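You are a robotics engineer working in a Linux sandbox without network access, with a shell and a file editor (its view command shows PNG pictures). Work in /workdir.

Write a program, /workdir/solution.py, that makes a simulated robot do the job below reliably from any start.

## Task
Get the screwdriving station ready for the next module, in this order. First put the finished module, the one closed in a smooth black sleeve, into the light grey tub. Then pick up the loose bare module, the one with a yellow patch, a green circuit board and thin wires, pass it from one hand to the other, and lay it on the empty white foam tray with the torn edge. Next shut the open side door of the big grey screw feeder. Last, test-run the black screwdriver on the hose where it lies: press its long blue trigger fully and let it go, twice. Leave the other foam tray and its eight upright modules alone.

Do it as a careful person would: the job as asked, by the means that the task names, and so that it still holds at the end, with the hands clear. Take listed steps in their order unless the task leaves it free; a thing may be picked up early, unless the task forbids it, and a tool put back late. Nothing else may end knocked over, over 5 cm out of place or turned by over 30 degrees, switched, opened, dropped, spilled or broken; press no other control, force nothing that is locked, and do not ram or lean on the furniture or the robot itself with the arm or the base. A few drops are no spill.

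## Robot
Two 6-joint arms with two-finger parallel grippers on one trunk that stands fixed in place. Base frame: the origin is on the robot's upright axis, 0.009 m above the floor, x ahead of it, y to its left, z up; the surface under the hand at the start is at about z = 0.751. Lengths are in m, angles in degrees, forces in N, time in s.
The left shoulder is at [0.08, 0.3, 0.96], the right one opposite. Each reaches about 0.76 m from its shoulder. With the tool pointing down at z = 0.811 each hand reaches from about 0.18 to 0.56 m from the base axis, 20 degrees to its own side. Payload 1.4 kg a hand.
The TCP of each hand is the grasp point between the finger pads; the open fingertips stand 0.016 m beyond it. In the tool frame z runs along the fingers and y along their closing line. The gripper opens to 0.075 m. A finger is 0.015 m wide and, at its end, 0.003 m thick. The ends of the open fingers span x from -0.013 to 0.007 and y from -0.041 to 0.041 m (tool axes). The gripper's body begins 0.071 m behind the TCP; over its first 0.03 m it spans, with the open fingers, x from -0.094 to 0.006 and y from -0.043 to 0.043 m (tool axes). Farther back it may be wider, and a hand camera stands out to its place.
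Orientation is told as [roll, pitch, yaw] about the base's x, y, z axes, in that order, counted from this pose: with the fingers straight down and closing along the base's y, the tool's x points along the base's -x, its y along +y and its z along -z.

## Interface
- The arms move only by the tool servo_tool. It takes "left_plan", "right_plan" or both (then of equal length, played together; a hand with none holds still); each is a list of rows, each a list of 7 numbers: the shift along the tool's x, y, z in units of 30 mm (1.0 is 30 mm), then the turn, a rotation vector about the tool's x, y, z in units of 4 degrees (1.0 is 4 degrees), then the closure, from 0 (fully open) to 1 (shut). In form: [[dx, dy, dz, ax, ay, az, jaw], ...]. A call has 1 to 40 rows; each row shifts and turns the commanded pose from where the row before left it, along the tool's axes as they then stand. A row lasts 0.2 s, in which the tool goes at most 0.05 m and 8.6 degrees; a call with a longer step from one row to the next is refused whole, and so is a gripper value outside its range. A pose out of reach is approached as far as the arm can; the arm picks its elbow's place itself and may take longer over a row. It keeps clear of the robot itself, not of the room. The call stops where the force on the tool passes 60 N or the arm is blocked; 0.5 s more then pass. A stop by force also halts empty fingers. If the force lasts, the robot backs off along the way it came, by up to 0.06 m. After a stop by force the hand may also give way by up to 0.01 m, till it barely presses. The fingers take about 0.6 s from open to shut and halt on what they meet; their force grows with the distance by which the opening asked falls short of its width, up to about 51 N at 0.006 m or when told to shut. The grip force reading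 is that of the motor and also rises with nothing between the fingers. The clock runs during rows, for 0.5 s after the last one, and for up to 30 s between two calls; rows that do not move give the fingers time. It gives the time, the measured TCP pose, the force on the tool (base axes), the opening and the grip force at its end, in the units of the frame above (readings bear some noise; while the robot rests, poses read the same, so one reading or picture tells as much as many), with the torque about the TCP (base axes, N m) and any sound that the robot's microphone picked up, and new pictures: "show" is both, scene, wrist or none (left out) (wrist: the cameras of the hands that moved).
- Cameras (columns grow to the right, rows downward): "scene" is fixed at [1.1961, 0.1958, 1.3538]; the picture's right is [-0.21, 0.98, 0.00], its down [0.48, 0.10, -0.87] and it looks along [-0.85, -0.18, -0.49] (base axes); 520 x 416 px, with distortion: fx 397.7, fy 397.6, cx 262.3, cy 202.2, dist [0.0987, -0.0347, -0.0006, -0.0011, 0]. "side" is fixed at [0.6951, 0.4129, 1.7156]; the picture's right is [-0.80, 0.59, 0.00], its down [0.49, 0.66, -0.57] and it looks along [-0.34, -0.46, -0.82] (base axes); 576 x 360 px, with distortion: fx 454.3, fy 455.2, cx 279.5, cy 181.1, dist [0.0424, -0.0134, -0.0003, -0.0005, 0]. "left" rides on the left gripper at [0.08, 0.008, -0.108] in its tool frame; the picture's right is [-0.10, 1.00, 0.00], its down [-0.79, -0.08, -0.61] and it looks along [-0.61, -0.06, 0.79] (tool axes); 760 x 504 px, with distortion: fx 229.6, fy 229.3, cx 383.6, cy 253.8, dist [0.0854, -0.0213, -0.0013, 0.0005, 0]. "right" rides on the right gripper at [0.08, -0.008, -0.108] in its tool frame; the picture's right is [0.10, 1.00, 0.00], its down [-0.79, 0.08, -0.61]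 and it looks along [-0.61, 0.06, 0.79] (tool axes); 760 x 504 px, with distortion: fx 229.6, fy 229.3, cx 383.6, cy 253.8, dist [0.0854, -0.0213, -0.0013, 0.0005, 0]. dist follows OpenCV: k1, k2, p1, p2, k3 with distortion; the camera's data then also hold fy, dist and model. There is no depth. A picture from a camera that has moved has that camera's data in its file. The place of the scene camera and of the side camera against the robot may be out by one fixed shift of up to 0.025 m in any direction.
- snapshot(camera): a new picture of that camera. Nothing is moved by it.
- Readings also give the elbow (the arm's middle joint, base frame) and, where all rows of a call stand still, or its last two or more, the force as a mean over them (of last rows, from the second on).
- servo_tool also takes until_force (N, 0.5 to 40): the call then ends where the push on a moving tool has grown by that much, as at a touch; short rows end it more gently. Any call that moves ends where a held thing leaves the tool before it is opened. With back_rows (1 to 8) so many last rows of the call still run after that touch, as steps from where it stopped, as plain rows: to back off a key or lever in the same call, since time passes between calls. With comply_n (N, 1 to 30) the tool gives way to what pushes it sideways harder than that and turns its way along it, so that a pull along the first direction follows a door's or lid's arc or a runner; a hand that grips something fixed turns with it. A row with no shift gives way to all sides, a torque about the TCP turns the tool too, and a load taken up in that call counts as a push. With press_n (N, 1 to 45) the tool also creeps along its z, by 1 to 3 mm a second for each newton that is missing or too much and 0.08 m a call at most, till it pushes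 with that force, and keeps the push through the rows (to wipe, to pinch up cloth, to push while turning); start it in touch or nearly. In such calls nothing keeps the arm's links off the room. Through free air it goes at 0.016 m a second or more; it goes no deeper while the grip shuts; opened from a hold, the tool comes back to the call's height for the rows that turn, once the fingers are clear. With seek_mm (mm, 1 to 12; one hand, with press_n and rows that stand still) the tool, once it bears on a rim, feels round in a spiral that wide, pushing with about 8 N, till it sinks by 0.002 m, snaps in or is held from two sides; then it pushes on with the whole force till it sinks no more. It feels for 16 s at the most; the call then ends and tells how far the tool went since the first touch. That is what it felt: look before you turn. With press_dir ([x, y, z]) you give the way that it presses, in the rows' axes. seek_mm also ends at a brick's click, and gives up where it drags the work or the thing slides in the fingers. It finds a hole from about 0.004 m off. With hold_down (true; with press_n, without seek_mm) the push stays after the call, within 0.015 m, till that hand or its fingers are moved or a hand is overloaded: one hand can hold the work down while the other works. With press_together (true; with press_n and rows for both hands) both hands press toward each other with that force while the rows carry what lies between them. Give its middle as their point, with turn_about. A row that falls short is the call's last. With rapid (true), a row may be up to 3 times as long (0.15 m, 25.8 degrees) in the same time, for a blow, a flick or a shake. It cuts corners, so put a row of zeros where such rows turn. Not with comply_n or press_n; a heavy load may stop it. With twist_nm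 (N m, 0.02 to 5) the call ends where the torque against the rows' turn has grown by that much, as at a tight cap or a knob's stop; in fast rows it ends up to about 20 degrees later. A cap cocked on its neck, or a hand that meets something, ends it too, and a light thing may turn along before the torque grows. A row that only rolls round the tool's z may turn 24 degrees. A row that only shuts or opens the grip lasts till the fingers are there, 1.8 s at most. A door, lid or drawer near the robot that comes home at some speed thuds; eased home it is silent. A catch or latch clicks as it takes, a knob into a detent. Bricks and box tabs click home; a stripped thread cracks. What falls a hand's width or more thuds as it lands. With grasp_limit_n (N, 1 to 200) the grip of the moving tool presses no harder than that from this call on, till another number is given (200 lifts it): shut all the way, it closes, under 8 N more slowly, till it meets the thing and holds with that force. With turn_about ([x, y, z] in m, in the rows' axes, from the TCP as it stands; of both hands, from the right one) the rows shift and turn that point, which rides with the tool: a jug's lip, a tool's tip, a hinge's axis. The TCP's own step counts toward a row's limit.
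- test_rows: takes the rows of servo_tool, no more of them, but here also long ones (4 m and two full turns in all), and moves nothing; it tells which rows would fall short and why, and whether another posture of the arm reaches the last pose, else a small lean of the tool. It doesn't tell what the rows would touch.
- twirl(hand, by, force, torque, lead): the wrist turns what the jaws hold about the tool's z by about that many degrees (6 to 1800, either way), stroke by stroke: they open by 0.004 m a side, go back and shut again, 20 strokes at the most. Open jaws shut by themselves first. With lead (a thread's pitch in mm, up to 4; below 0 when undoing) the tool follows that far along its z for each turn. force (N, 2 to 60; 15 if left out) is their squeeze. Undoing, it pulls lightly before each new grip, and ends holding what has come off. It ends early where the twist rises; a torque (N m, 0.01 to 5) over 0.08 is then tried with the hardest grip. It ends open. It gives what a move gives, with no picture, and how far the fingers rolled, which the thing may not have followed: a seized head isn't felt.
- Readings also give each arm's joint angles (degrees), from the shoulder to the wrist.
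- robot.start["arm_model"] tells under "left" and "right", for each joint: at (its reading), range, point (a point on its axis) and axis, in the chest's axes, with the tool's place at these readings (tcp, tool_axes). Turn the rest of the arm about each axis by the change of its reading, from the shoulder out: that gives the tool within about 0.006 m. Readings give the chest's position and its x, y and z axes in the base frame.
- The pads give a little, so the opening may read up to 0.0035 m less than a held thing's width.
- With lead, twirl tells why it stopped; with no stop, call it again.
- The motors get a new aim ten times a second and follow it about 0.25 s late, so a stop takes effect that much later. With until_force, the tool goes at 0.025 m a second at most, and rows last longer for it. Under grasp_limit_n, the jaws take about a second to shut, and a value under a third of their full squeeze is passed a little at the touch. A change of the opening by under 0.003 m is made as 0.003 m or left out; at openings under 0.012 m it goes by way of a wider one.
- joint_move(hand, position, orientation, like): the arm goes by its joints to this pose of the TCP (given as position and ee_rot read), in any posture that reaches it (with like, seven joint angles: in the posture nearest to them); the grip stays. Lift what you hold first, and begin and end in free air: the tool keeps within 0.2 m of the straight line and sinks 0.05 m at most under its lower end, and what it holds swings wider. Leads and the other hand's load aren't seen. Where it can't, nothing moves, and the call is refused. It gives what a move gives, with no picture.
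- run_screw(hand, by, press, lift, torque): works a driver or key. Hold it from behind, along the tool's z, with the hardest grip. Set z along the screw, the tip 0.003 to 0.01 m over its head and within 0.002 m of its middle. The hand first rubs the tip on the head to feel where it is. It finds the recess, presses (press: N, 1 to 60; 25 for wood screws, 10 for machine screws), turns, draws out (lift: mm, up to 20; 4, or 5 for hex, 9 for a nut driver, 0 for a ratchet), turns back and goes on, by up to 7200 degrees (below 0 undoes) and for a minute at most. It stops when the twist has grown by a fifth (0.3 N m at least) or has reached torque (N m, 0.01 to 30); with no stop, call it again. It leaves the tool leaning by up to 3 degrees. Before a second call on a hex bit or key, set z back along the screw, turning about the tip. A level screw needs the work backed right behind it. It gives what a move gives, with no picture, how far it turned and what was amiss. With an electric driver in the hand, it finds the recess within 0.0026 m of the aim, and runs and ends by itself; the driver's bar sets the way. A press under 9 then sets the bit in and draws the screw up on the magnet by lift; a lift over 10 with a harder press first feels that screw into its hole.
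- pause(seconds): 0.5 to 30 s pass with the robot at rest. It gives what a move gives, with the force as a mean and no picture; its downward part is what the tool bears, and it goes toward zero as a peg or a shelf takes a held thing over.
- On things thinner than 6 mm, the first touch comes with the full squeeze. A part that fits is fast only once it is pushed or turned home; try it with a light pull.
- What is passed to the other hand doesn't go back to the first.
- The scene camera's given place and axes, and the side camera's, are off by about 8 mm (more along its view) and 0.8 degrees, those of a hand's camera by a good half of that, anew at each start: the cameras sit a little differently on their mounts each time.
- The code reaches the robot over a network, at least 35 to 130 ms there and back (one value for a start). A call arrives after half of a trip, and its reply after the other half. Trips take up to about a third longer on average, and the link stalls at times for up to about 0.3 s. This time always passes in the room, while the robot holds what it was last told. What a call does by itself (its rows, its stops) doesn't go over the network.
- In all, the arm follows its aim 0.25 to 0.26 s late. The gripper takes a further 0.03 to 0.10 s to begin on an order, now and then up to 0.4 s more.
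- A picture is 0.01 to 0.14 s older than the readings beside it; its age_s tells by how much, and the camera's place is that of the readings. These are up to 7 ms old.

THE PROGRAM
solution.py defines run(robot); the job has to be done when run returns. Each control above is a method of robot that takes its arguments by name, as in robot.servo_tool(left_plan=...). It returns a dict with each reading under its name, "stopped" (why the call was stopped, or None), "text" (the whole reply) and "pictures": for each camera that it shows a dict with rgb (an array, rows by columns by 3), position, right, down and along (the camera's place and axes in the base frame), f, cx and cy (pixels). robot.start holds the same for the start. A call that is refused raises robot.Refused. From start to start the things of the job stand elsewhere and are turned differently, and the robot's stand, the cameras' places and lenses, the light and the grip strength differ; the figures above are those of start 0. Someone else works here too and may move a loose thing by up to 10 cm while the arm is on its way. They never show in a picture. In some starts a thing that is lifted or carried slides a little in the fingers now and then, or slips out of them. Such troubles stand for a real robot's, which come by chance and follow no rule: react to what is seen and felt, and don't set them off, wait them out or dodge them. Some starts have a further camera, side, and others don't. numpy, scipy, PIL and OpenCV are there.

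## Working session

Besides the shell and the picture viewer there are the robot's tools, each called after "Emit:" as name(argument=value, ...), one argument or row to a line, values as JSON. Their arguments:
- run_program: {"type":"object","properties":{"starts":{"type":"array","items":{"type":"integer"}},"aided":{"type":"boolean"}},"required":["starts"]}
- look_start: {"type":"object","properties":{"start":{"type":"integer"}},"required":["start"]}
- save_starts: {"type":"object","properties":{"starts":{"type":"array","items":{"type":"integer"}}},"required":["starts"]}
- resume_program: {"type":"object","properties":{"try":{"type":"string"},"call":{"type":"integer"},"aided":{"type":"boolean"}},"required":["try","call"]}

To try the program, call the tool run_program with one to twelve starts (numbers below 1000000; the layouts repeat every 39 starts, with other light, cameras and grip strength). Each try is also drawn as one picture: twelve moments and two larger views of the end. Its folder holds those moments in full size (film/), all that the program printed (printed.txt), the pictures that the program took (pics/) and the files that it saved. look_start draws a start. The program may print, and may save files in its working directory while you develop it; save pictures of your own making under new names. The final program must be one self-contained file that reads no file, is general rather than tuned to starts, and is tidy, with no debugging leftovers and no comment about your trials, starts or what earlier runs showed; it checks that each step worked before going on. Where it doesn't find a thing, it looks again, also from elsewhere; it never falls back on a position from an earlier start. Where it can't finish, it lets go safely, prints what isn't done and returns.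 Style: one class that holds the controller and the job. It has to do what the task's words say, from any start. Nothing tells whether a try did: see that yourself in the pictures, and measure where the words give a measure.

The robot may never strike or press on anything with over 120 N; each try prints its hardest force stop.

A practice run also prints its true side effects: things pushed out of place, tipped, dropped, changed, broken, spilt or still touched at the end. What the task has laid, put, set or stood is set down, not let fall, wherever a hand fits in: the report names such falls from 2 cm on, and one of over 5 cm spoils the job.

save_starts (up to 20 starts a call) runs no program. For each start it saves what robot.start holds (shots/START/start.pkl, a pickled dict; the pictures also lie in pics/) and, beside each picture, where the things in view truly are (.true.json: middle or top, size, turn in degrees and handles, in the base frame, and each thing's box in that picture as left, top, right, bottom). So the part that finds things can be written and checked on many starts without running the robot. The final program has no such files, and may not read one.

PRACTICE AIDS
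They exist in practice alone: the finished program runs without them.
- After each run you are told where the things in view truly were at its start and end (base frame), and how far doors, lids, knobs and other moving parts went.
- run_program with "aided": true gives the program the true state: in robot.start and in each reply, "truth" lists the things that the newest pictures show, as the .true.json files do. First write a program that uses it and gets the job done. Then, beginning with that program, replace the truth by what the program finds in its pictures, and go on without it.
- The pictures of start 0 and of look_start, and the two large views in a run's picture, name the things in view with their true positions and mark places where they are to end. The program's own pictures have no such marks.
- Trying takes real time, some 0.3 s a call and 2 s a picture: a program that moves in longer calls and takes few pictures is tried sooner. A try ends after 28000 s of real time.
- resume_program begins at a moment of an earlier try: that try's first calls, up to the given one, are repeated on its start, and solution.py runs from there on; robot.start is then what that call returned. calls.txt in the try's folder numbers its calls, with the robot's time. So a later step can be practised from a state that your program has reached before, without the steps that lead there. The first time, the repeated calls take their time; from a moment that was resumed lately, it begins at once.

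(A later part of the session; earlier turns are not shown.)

```bash
cd /workdir/dev && ls && cat mk.sh && cat x6.py && wc -l p*.py
```

```text
004_start0.pkl
004_start10.pkl
004_start20.pkl
004_start8.pkl
a.py
all.txt
an1.py
an2.py
an3.py
an4.py
an5.py
bak
base.py
blk.py
d2.py
d3.py
dset.py
dv.py
e.py
e1.py
e2.py
e3.py
ed.py
ev.py
fac.py
fake.py
flip.py
harness.py
hev.py
hset.pkl
hset.py
lev.py
lg.py
m1.py
m2.py
mer.py
mk.sh
off.py
offall.sh
p1_head.py
p2_arm.py
p3_cal.py
p4_see.py
p5_job.py
pcb.py
rep.py
rev.py
rl.py
slam0.py
sol.py
stl.py
t.py
t1.py
t2.py
t84.py
tips.py
tq.py
trg.py
x1.py
x2.py
x3.py
x4.py
x5.py
x6.py
x7.py
#!/bin/bash
# mk.sh experiment.py : builds ../solution.py with harness ; mk.sh : builds final
cd /workdir/dev
cat p?_*.py > sol.py
if [ -n "$1" ]; then cat sol.py harness.py $1 > ../solution.py; else cp sol.py ../solution.py; fi
python3 -m py_compile ../solution.py
def main(st, rec):
    # fault injection: the fingers let go once, unknown to the controller
    import os
    mode = int(os.getcwd().split('start')[-1]) // 39 % 6 if 'start' in os.getcwd() else 0
    want = [('sleeved module', None, 'travel', 1), ('bare module', True, 'travel', 1), ('bare module', False, 'travel', 1),
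            ('bare module', True, 'pick', 1), ('bare module', True, 'travel', 0), ('bare module', False, 'travel', 2)][mode]
    say('  !! fault mode', mode, want)
    done = []
    def servo_tool(**kw):
        hand = 'left' if 'left_plan' in kw else 'right'; load = st.arms[hand].load; rows = kw[hand + '_plan']
        names = [f.name for f in traceback.extract_stack()]
        if not done and load and load.name == want[0] and want[1] in (None, load.width < .01) and want[2] in names and len(rows) > 4:
            done.append(1); n = len(rows); k = max(int(n * (.75 if want[3] == 2 else .5)) - 1, 1)
            rows = [list(r) for r in rows] + [[0] * 6 + [1] for _ in range(min(5, 40 - n))]
            if want[3]:
                for r in rows[k:k + 3]: r[6] = 1 - (load.width + .012) / .075
            else:
                rows[k][6] = 1 - .0035 / .075
            kw[hand + '_plan'] = rows; say('  !! FAULT at', len(rec.log), k, n)
        return rec.__getattr__('servo_tool')(**kw)
    rec.servo_tool = servo_tool
    def trace(*a):
        if a[0] != 'cand' or a[-1] > .8: say('  ', *a)
    st.trace = trace
    def wrap(name):
        f = getattr(st, name)
        def g(*a, **k):
            say(f'[{len(rec.log) - 1} v{len(st.views)} t{st.reading["clock"]:.0f}]', name, *[x for x in a if isinstance(x, str)])
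            try: return f(*a, **k)
            except RuntimeError as e:
                if not hasattr(e, 'said'): say('  !!', e, st.reading['stopped']); e.said = 1
                raise
        setattr(st, name, g)
    for n in 'locate pick lay_down nudge_toward hand_over shut_door test_screwdriver finish'.split(): wrap(n)
    st.work()
  311 p1_head.py
  384 p2_arm.py
  220 p3_cal.py
  360 p4_see.py
  497 p5_job.py
   18 pcb.py
 1790 total
```

```bash
cd /workdir/dev && cat p4_see.py
```

```text
    # ---------------------------------------------------------------- finding things

    def colour_cast(self, hand):
        """What grey looks like to a hand's camera."""
        pixels = np.vstack([view.rgb[::8, ::8][view.free[::8, ::8] > view.mat[::8, ::8]]
                            for view in self.views if view.hand == hand]).astype(np.float32)
        pixels = pixels[(pixels.min(1) > 30) & (pixels.max(1) < 245)]
        return np.median(pixels / pixels.mean(1, keepdims=True), 0)

    def evidence(self, view, colour):
        """A picture of how much a view speaks for a colour, from -100 to 100."""
        if view.evidence is None:
            rgb = cv2.GaussianBlur(view.rgb.astype(np.float32), (0, 0), 0.7)
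            burnt_out = (rgb.min(2, keepdims=True) / 255) ** 8
            red, green, blue = cv2.split(rgb / self.colour_cast(view.hand) ** (1 - burnt_out) + 6)
            shade, greenness, blueness = np.log([red + green + blue, green / red, blue / red])
            mat = ((greenness > 0.1) & (green > 0.95 * blue) & (view.free > 0)).astype(np.float32)
            bright = np.clip((shade - surroundings(shade, mat)) / 0.5, -1, 1)
            coolness, warmth = np.log(blue / green), np.log(np.minimum(red, green) / blue)
            solid = 2 - 4.4 * greenness / np.maximum(surroundings(greenness, mat), 0.1)
            solid = np.clip(np.maximum(solid, 20 * coolness), -1, 1)
            inner = cv2.erode(np.float32(solid > 0), np.ones((3, 3)))
            pattern = masked_blur(abs(shade - masked_blur(shade, inner, 5)), inner, 5) * inner
            colours = {
                "solid": solid, "mat": -solid, "light": 0.6 * solid + 0.4 * bright,
                "dark": 0.7 * solid - 0.3 * bright, "slotted": (pattern - 0.055) / 0.03,
                "cream": np.min([(warmth - 0.07) / 0.07, solid, 2 * bright + 0.5], 0),
                "yellow": np.minimum((warmth - 0.5) / 0.3, solid),
                "blue": np.minimum(blueness / 0.15 - 2, 15 * coolness),
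                "navy": np.minimum(blueness / 0.1 - 1.8, 15 * coolness)}
            colours.update({f"not {name}": -colours[name] for name in ("yellow", "navy")})
            view.evidence = {name: packed(value * view.free) for name, value in colours.items()}
        return unpacked(*view.evidence[colour])

    def overhead(self, views, colour, height):
        """The views' joint evidence of a colour at a height over the bench, on the grid."""
        total, weights = 0, 0.02
        for view in views:
            both = np.dstack([self.evidence(view, colour) / 100, view.free]).astype(np.float32)
            value, seen = cv2.split(self.from_above(view, both, height))
            rise = abs(view.pose[2, 3] - self.bench - height) + 0.05
            steep = rise / np.hypot(rise, norm(GRID - view.pose[:2, 3]))
            total, weights = total + steep * value, weights + steep * seen
        return total / weights

    @staticmethod
    def best_views(views, points, count=6):
        """Those of the views that show the points best."""
        worth = np.array([sample(view.free, project(view, points)[None]).mean() ** 2
                          / norm(points.mean(0) - view.pose[:3, 3]) for view in views])
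        return [views[k] for k in np.argsort(-worth)[:count] if worth[k] > 0.1]

    def agreement(self, parts, views, poses):
        """For each pose and part: the evidence summed over what the views show of it, and that
        area. A nearer view counts for more."""
        found, shown = np.zeros((2, len(poses), len(parts)))
        for number, part in enumerate(parts):
            points = moved(poses, part.points)
            areas = part.areas @ np.swapaxes(poses[:, :3, :3], 1, 2)
            for view in views:
                sight = view.pose[:3, 3] - points
                weight = np.maximum((areas * sight).sum(2), 0) / norm(sight) ** 3
                weight *= norm(view.pose[:3, 3] - points.mean((0, 1)))
                pixels = project(view, points)
                weight *= sample(view.free, pixels)
                values = sample(self.evidence(view, part.colour), pixels)
                found[:, number] += (weight * values).sum(1) / 100
                shown[:, number] += weight.sum(1)
        return found, shown + 1e-9

    def likeness(self, part, views, pose):
        """How well the views show a part's colour where a pose puts it, from -1 to 1."""
        return np.divide(*self.agreement([part], views, pose[None])).item()

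    def fit(self, parts, views, seeds, spread, rounds=12):
        """The pose near one of the seeds at which the parts agree best with the views, and how
        well. The spread gives the likely shifts along and turns about the base's axes."""
        origins, steps = np.arange(len(seeds)), np.zeros((len(seeds), 6))
        for size in np.geomspace(1, 0.03, rounds):
            picks = np.arange(max(100, 2 * len(origins))) % len(origins)
            nudges = self.random.normal(0, size, (len(picks), 6)) * np.sign(spread)
            nudges[:len(origins)] = 0
            origins, steps = origins[picks], steps[picks] + nudges
            change, poses = from_vector(steps * spread), seeds[origins]
            poses = frame(poses[:, :3, 3] + change[:, :3, 3], (change @ poses)[:, :3, :3])
            found, shown = self.agreement(parts, views, poses)
            score = found.sum(1) / shown.sum(1).max()
            best = np.argsort(0.003 * (steps ** 2).sum(1) - score)[:12]
            origins, steps = origins[best], steps[best]
        return poses[best[0]], score[best[0]]

    def note(self, name, pose):
        """Remembers where a thing is, and that the arms must keep clear of it."""
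        self.things[name] = pose
        self.solids[name] = [block(*box, pose) for box in SHAPES[name].boxes]

    def resting_poses(self, name, spot, face):
        """Poses, at all yaws, of a thing that lies on a face with its mark over a spot."""
        poses = frame(axes=turn(2, np.arange(0, 2 * np.pi, np.pi / 16)) @ face)
        marks = moved(poses, np.array([SHAPES[name].mark[1]]) / 1000)[:, 0]
        poses[:, :2, 3] = spot - marks[:, :2]
        poses[:, 2, 3] = self.bench - moved(poses, corners(name))[..., 2].min(1)
        return poses

    def footprints(self, names):
        """The cells of the grid that these things cover."""
        covered = np.zeros(GRID.shape[:2], np.uint8)
        for name in names:
            outline = (moved(self.things[name], corners(name))[:, :2] - GRID[0, 0]) / PITCH
            cv2.fillConvexPoly(covered, cv2.convexHull(outline.astype(np.int32)), 1)
        return covered

    def map_clutter(self):
        """Maps all else on the bench: thin things like the hose are low, the others tall."""
        taken = (self.overhead(self.views, "solid", 0.011) > 0.55).astype(np.uint8)
        thick = cv2.morphologyEx(taken, cv2.MORPH_OPEN, np.ones((13, 13)))
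        lumps, known = cv2.connectedComponents(thick)[1], self.footprints(self.things)
        tall = (lumps > 0) & ~np.isin(lumps, lumps[known > 0])
        low = cv2.erode(taken, np.ones((2, 2))) > cv2.dilate(known, np.ones((25, 25)))
        for name, cells, height in (("low clutter", low, 0.016), ("tall clutter", tall, 0.12)):
            distances = PITCH * cv2.distanceTransform(np.uint8(~cells), cv2.DIST_L2, 5)
            self.clutter[name] = distances, height

    def recent_views(self, name):
        """The pictures taken since a thing last moved."""
        return self.views[self.moved_at[name]:]

    def candidates(self, name, since):
        """The spots of the bench that look most like a thing's mark, each with how much."""
        colour, mark, radius = SHAPES[name].mark
        height = mark[2] / 1000 - corners(name)[:, 2].min()
        level, size = self.overhead(self.views[since:], colour, height), radius / 1000 / PITCH
        response = (cv2.GaussianBlur(level, (0, 0), 0.5 * size)
                    - cv2.GaussianBlur(level, (0, 0), 1.5 * size))
        peaks = response == cv2.dilate(response, np.ones((15, 15)), borderValue=9)
        if name == "feeder":
            peaks &= norm(GRID - self.things["screwdriver"][:2, 3]) < HOSE_REACH
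        elif name != "screwdriver":
            peaks &= norm(GRID - self.things["screwdriver"][:2, 3]) < WORKPLACE_RADIUS
            peaks &= np.any([norm(GRID - arm.base[:2]) < REACH for arm in self.arms.values()], 0)
            peaks &= self.footprints(set(self.things) - {name}) == 0
        if since and name in self.things:
            response += np.clip(1.2 - 6 * norm(GRID - self.things[name][:2, 3]), -0.3, 0.4)
        peaks &= response > 0.45
        order = np.argsort(-response[peaks])[:5]
        self.hunches[name] = [np.r_[spot, self.bench + height] for spot in GRID[peaks][order]]
        return zip(GRID[peaks][order], response[peaks][order])

    def fit_lying(self, name, views, spot, face=np.eye(3), more_parts=()):
        """The best pose of a thing that lies on a face near a spot, and how well it fits."""
        shift = SHAPES[name].mark[2] / 3000
        parts, spread = [*SHAPES[name].parts, *more_parts], (shift, shift, 0, 0, 0, 0.12)
        return max((self.fit(parts, views, half, spread)
                    for half in np.split(self.resting_poses(name, spot, face), 2)),
                   key=lambda found: found[1])

    def resting_face(self, name, views, spot):
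        """The turn that lays a module on the face that its outline speaks for; if in doubt, flat."""
        faces = [*turn(0, np.radians([0, 90, 180, 270])), turn(1, -np.pi / 2)]
        scores = [self.fit_lying(name, views, spot, face,
                                 [mat_beside(SHAPES[name].boxes[0], face)])[1] for face in faces]
        self.trace("faces", np.round(scores, 2))
        return faces[np.argmax(np.add(scores, (0.08, 0, 0.05, 0, 0)))]

    def find(self, name, since, tumbled=False):
        """Searches the mat for a thing in the pictures from a number on. Tells if it is there."""
        shape = SHAPES[name]
        best = enough = 0.74 if shape.ring else 0.88
        for spot, strength in self.candidates(name, since):
            if 0.4 * strength + 1 < best:
                break
            points = moved(self.resting_poses(name, spot, np.eye(3))[0], shape.parts[0].points)
            views = self.best_views(self.views[since:], points)
            face = self.resting_face(name, views, spot) if tumbled else np.eye(3)
            pose, score = self.fit_lying(name, views, spot, face)
            merit = 0.4 * strength + score
            if face[2, 2] < 0.5:
                merit -= 0.1
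            elif any(self.likeness(part, views, pose) < part.least for part in shape.parts):
                merit -= 0.5
            if shape.ring:
                ring = mat_around(pose, self.bench, shape.ring[0] / 1000, shape.ring[1])
                merit += self.likeness(ring, views, pose) - 1
            self.trace("cand", name, spot, round(strength, 2), round(score, 2), round(merit, 2))
            if merit > best:
                best, self.moved_at[name] = merit, since
                self.note(name, pose)
        return best > enough

    def find_in_holder(self, name):
        """Searches for a module where it belongs: an evenly dark or a yellow spot on the light
        floor. Tells whether it is there."""
        holder, floor = self.things[HOLDERS[name]], FLOORS[HOLDERS[name]]
        axes = [np.arange(-half, half, PITCH) for half in floor.half]
        points = moved(holder, np.dstack(np.meshgrid(*axes, [floor.height + 0.011])))
        total, weights = np.zeros(points.shape[:2] + (2,), np.float32), 0.02
        for view in self.close_views(name, points.reshape(-1, 3)):
            pixels = project(view, points)
            rgb = sample(cv2.GaussianBlur(view.rgb, (0, 0), 0.7), pixels) + 6.0
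            tones = np.log(np.dstack([1 / rgb.mean(2), rgb[..., :2].mean(2) / rgb[..., 2]]))
            solid = sample(self.evidence(view, "solid"), pixels) > 0
            if solid.any():
                total[solid] += tones[solid] - np.median(tones[solid], 0)
            weights = weights + sample(view.free, pixels)
        signs = np.maximum(cv2.erode(total[..., 0] / weights, np.ones((6, 6)), borderValue=0) / 0.38,
                           cv2.erode(total[..., 1] / weights, np.ones((3, 3)), borderValue=0) / 0.11)
        self.trace("in holder", name, signs.max())
        if signs.max() > 1:
            spot = points.reshape(-1, 3)[signs.argmax(), :2]
            self.note(name, raised(self.resting_poses(name, spot, np.eye(3))[0], floor.height))
        return signs.max() > 1

    def is_in_holder(self, name):
        """Tells whether a module was last seen where it belongs."""
        spot = moved(inverse(self.things[HOLDERS[name]]), [self.mark(name)])[0]
        return (abs(spot[:2]) <= FLOORS[HOLDERS[name]].half).all()

    def mark(self, name):
        return moved(self.things[name], np.array([SHAPES[name].mark[1]]) / 1000)[0]

    def share_in_sight(self, hand, tools, points):
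        """For each pose of the tool, the share of the points that the hand's camera would see."""
        views = [view for view in self.views if view.hand == hand and view.width > 0.07]
        own = SimpleNamespace(**{**vars(views[0]), "pose": self.arms[hand].mount})
        free = cv2.erode(np.max([view.free for view in views], 0), np.ones((41, 41)), borderValue=0)
        return sample(free, project(own, moved(inverse(tools), points))).mean(1)

    def look_at(self, spot, side=UP, hands=tuple(SIDE), outline=()):
        """Looks at a spot from close by, if it can with a free hand: about from that side, with
        all of the outline in sight, and from another place than just before."""
        heading, tilt, roll, aside, distance = combinations(
            HEADINGS[::2], np.radians(np.arange(-10, 81, 15)), np.radians(np.arange(-100, 101, 50)),
            [-0.8, 0, 0.8], [0.2, 0.25, 0.31, 0.37, 0.46])
        axes = aim(heading, tilt, roll)
        sight = 0.27 * axes[:, :, 0] + aside[:, None] * axes[:, :, 1] - axes[:, :, 2]
        sight /= norm(sight)[:, None]
        tools = frame(spot + distance[:, None] * sight, axes) @ frame((-0.08, 0, 0.108))
        costs = 4 * distance + 2 * norm(sight - side / norm(side)) ** 2 + 0.2 * abs(aside)
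        for view in self.views[-3:]:
            before = view.pose[:3, 3] - spot
            costs += 1.5 * np.exp(-(norm(sight - before / norm(before)) / 0.3) ** 2)
        costs = {hand: costs + 0.2 * norm(self.solve(hand, tools)[0] - self.joints(hand))
                 + 0.3 * self.arms[hand].parked + 2 * bool(self.arms[hand].load) for hand in hands}
        for hand in hands if len(outline) else ():
            costs[hand] -= 12 * self.share_in_sight(hand, tools, outline)
        for _ in range(5):
            cost, best, hand = min((*self.cheapest(costs[hand], [(hand, tools)], least=0.025), hand)
                                   for hand in hands)
            if cost < np.inf and self.go_alone(hand, tools[best]):
                return self.look(hand)
            costs[hand] += 3 * (norm(tools[:, :3, 3] - tools[best, :3, 3]) < 0.12)
        raise RuntimeError("there is no place to look from")

    def look_around(self, hand):
        """Looks out over the bench from a new posture close to the trunk."""
        x, y, z, heading, tilt = self.random.uniform((0.3, 0.05, 0.97, -0.6, 0.6),
                                                     (0.36, 0.3, 1.05, 0.4, 1.1))
        if self.go_alone(hand, frame((x, SIDE[hand] * y, z), aim(SIDE[hand] * heading, tilt))):
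            self.look(hand)

    def close_views(self, name, points):
        """The pictures since a thing last moved that show the points from close by and above."""
        views = self.recent_views(name)
        sights = [view.pose[:3, 3] - points.mean(0) for view in views]
        return [view for view, sight in zip(views, sights)
                if norm(sight) < min(0.39, 1.7 * sight[2])
                and sample(view.free, project(view, points)[None]).mean() > 0.7]

    def look_closely(self, name):
        """Takes close pictures of a thing's place, more of them if it has tumbled. Tells whether
        any were lacking."""
        pose = self.things[name]
        views = self.close_views(name, moved(pose, SHAPES[name].parts[0].points))
        lacking = (2 if pose[2, 2] > 0.5 else 4) - len(views)
        for _ in range(lacking):
            self.look_at(self.mark(name))
        return lacking > 0

    def locate(self, name, closely=True):
        """Finds a thing. Until then it looks again: at what might be the thing, at where it was,
        and all around. As it may have been moved, the new pictures are also searched alone."""
        first, sightings = len(self.views), 0
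        if closely and name in self.things:
            self.look_closely(name)
        for tries in range(9):
            disturbed = name in HOLDERS and (self.moved_at[name] or tries > 2)
            starts = sorted({self.moved_at[name], first} - {len(self.views)})
            if (disturbed and self.find_in_holder(name)
                    or any(self.find(name, since, disturbed) for since in starts)):
                sightings += 1
                if not closely or sightings > 2 or not self.look_closely(name):
                    return
            elif "door" in self.solids and self.hunches.get(name) and tries % 3 == 0:
                self.look_at(self.hunches[name][tries // 3 % len(self.hunches[name])])
            elif name in self.things and tries % 3 == 1:
                self.look_at(self.mark(name))
            else:
                self.look_around(list(SIDE)[tries % 2])
        self.moved_at[name] = len(self.views)
        raise RuntimeError(f"the {name} is nowhere to be seen")

    def refine(self, name, views=None):
        """Fits a thing's place on its support anew, to the pictures that show it best."""
        parts, pose = SHAPES[name].parts, self.things[name]
        views = views or self.best_views(self.recent_views(name), moved(pose, parts[0].points), 4)
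        self.note(name, self.fit(parts, views, pose[None], (0.004, 0.004, 0, 0, 0, 0.06))[0])

    def confirm(self, hand, name):
        """Checks from above a thing that it is still in its place. Gives the small correction
        of that place that this closer look brings."""
        parts, known, views = SHAPES[name].parts, self.things[name], [self.look(hand)]
        pose, score = self.fit(parts, views, known[None], (0.005, 0.005, 0, 0, 0, 0.08))
        shift = norm(pose[:3, 3] - known[:3, 3])
        self.trace("confirm", name, round(score, 2), round(shift * 1000, 1), round(self.likeness(parts[0], views, known), 2))
        if score < 0.15 or shift > (0.015 if name in FLOORS else 0.007):
            self.moved_at[name] = len(self.views)
            raise RuntimeError(f"the {name} is not where it was")
        self.refine(name)
        return self.things[name] @ inverse(known)

    @staticmethod
    def knob_contrast(view, spots):
        """How much darker than its surroundings a view shows a knob-sized disc at each spot."""
        sight = spots - view.pose[:3, 3]
        across = aim(bearing(sight), np.arccos(-sight[:, 2] / norm(sight)))
        circle = turn(2, np.arange(16) * np.pi / 8)[:, :, 0]
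        disc, ring = (project(view, moved(frame(spots, across), radius * circle))
                      for radius in (0.005, 0.0135))
        shade = np.log(cv2.GaussianBlur(view.rgb.mean(2, np.float32), (0, 0), 0.7) + 6)
        contrast = (np.percentile(sample(shade, ring), 35, axis=1)
                    - np.percentile(sample(shade, disc), 70, axis=1))
        return np.maximum(contrast, 0) * sample(view.free, ring).min(1)

    def see_door(self):
        """Looks at the feeder's side until two pictures agree on the place of the door's knob.
        Gives the angle at which the door stands open."""
        feeder, views = self.things["feeder"], []
        spot = moved(feeder, [(0.1, 0.03, 0.2)])[0]
        arc = moved(feeder @ HINGE @ frame(axes=turn(2, -np.linspace(0, 1.3, 30))), [KNOB])[:, 0]
        outline = np.vstack([arc, moved(feeder, SHAPES["feeder"].parts[1].points[::5])])
        front = self.best_views(self.views, self.mark("feeder")[None], 3)
        angles, along, height = combinations(np.radians(np.arange(-4, 111)),
                                             np.arange(-5, 6) * 0.002, np.arange(-3, 4) * 0.002)
        swings = frame(np.c_[along, 0 * along, height], turn(2, -angles))
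        for slant, rise in ((-0.2, 0.15), (0.2, 0.55), (0.6, 0.1), (-0.3, 0.7), (0.8, 0.6)):
            views.append(self.look_at(spot, feeder[:3, :3] @ (slant, 1, rise), outline=outline))
            if len(views) < 2:
                continue
            self.refine("feeder", views + front)
            leaves = self.things["feeder"] @ HINGE @ swings
            scores = np.sort([self.knob_contrast(view, moved(leaves, [KNOB])[:, 0])
                              for view in views], 0)
            best = np.argmax(scores.mean(0) + scores[-2] - 10 * abs(along))
            self.trace("door", np.degrees(angles[best]), along[best], height[best], scores[-2, best], scores[-2].reshape(-1, 77 * 5).max(1).round(1))
            if scores[-2, best] > 1 - 0.1 * len(views):
                self.note("feeder", self.things["feeder"] @ frame((along[best], 0, 0)))
                self.solids["door"] = [block(*box, leaves[best]) for box in DOOR_BOXES]
                return angles[best]
        raise RuntimeError("the feeder's door is not to be seen")
```

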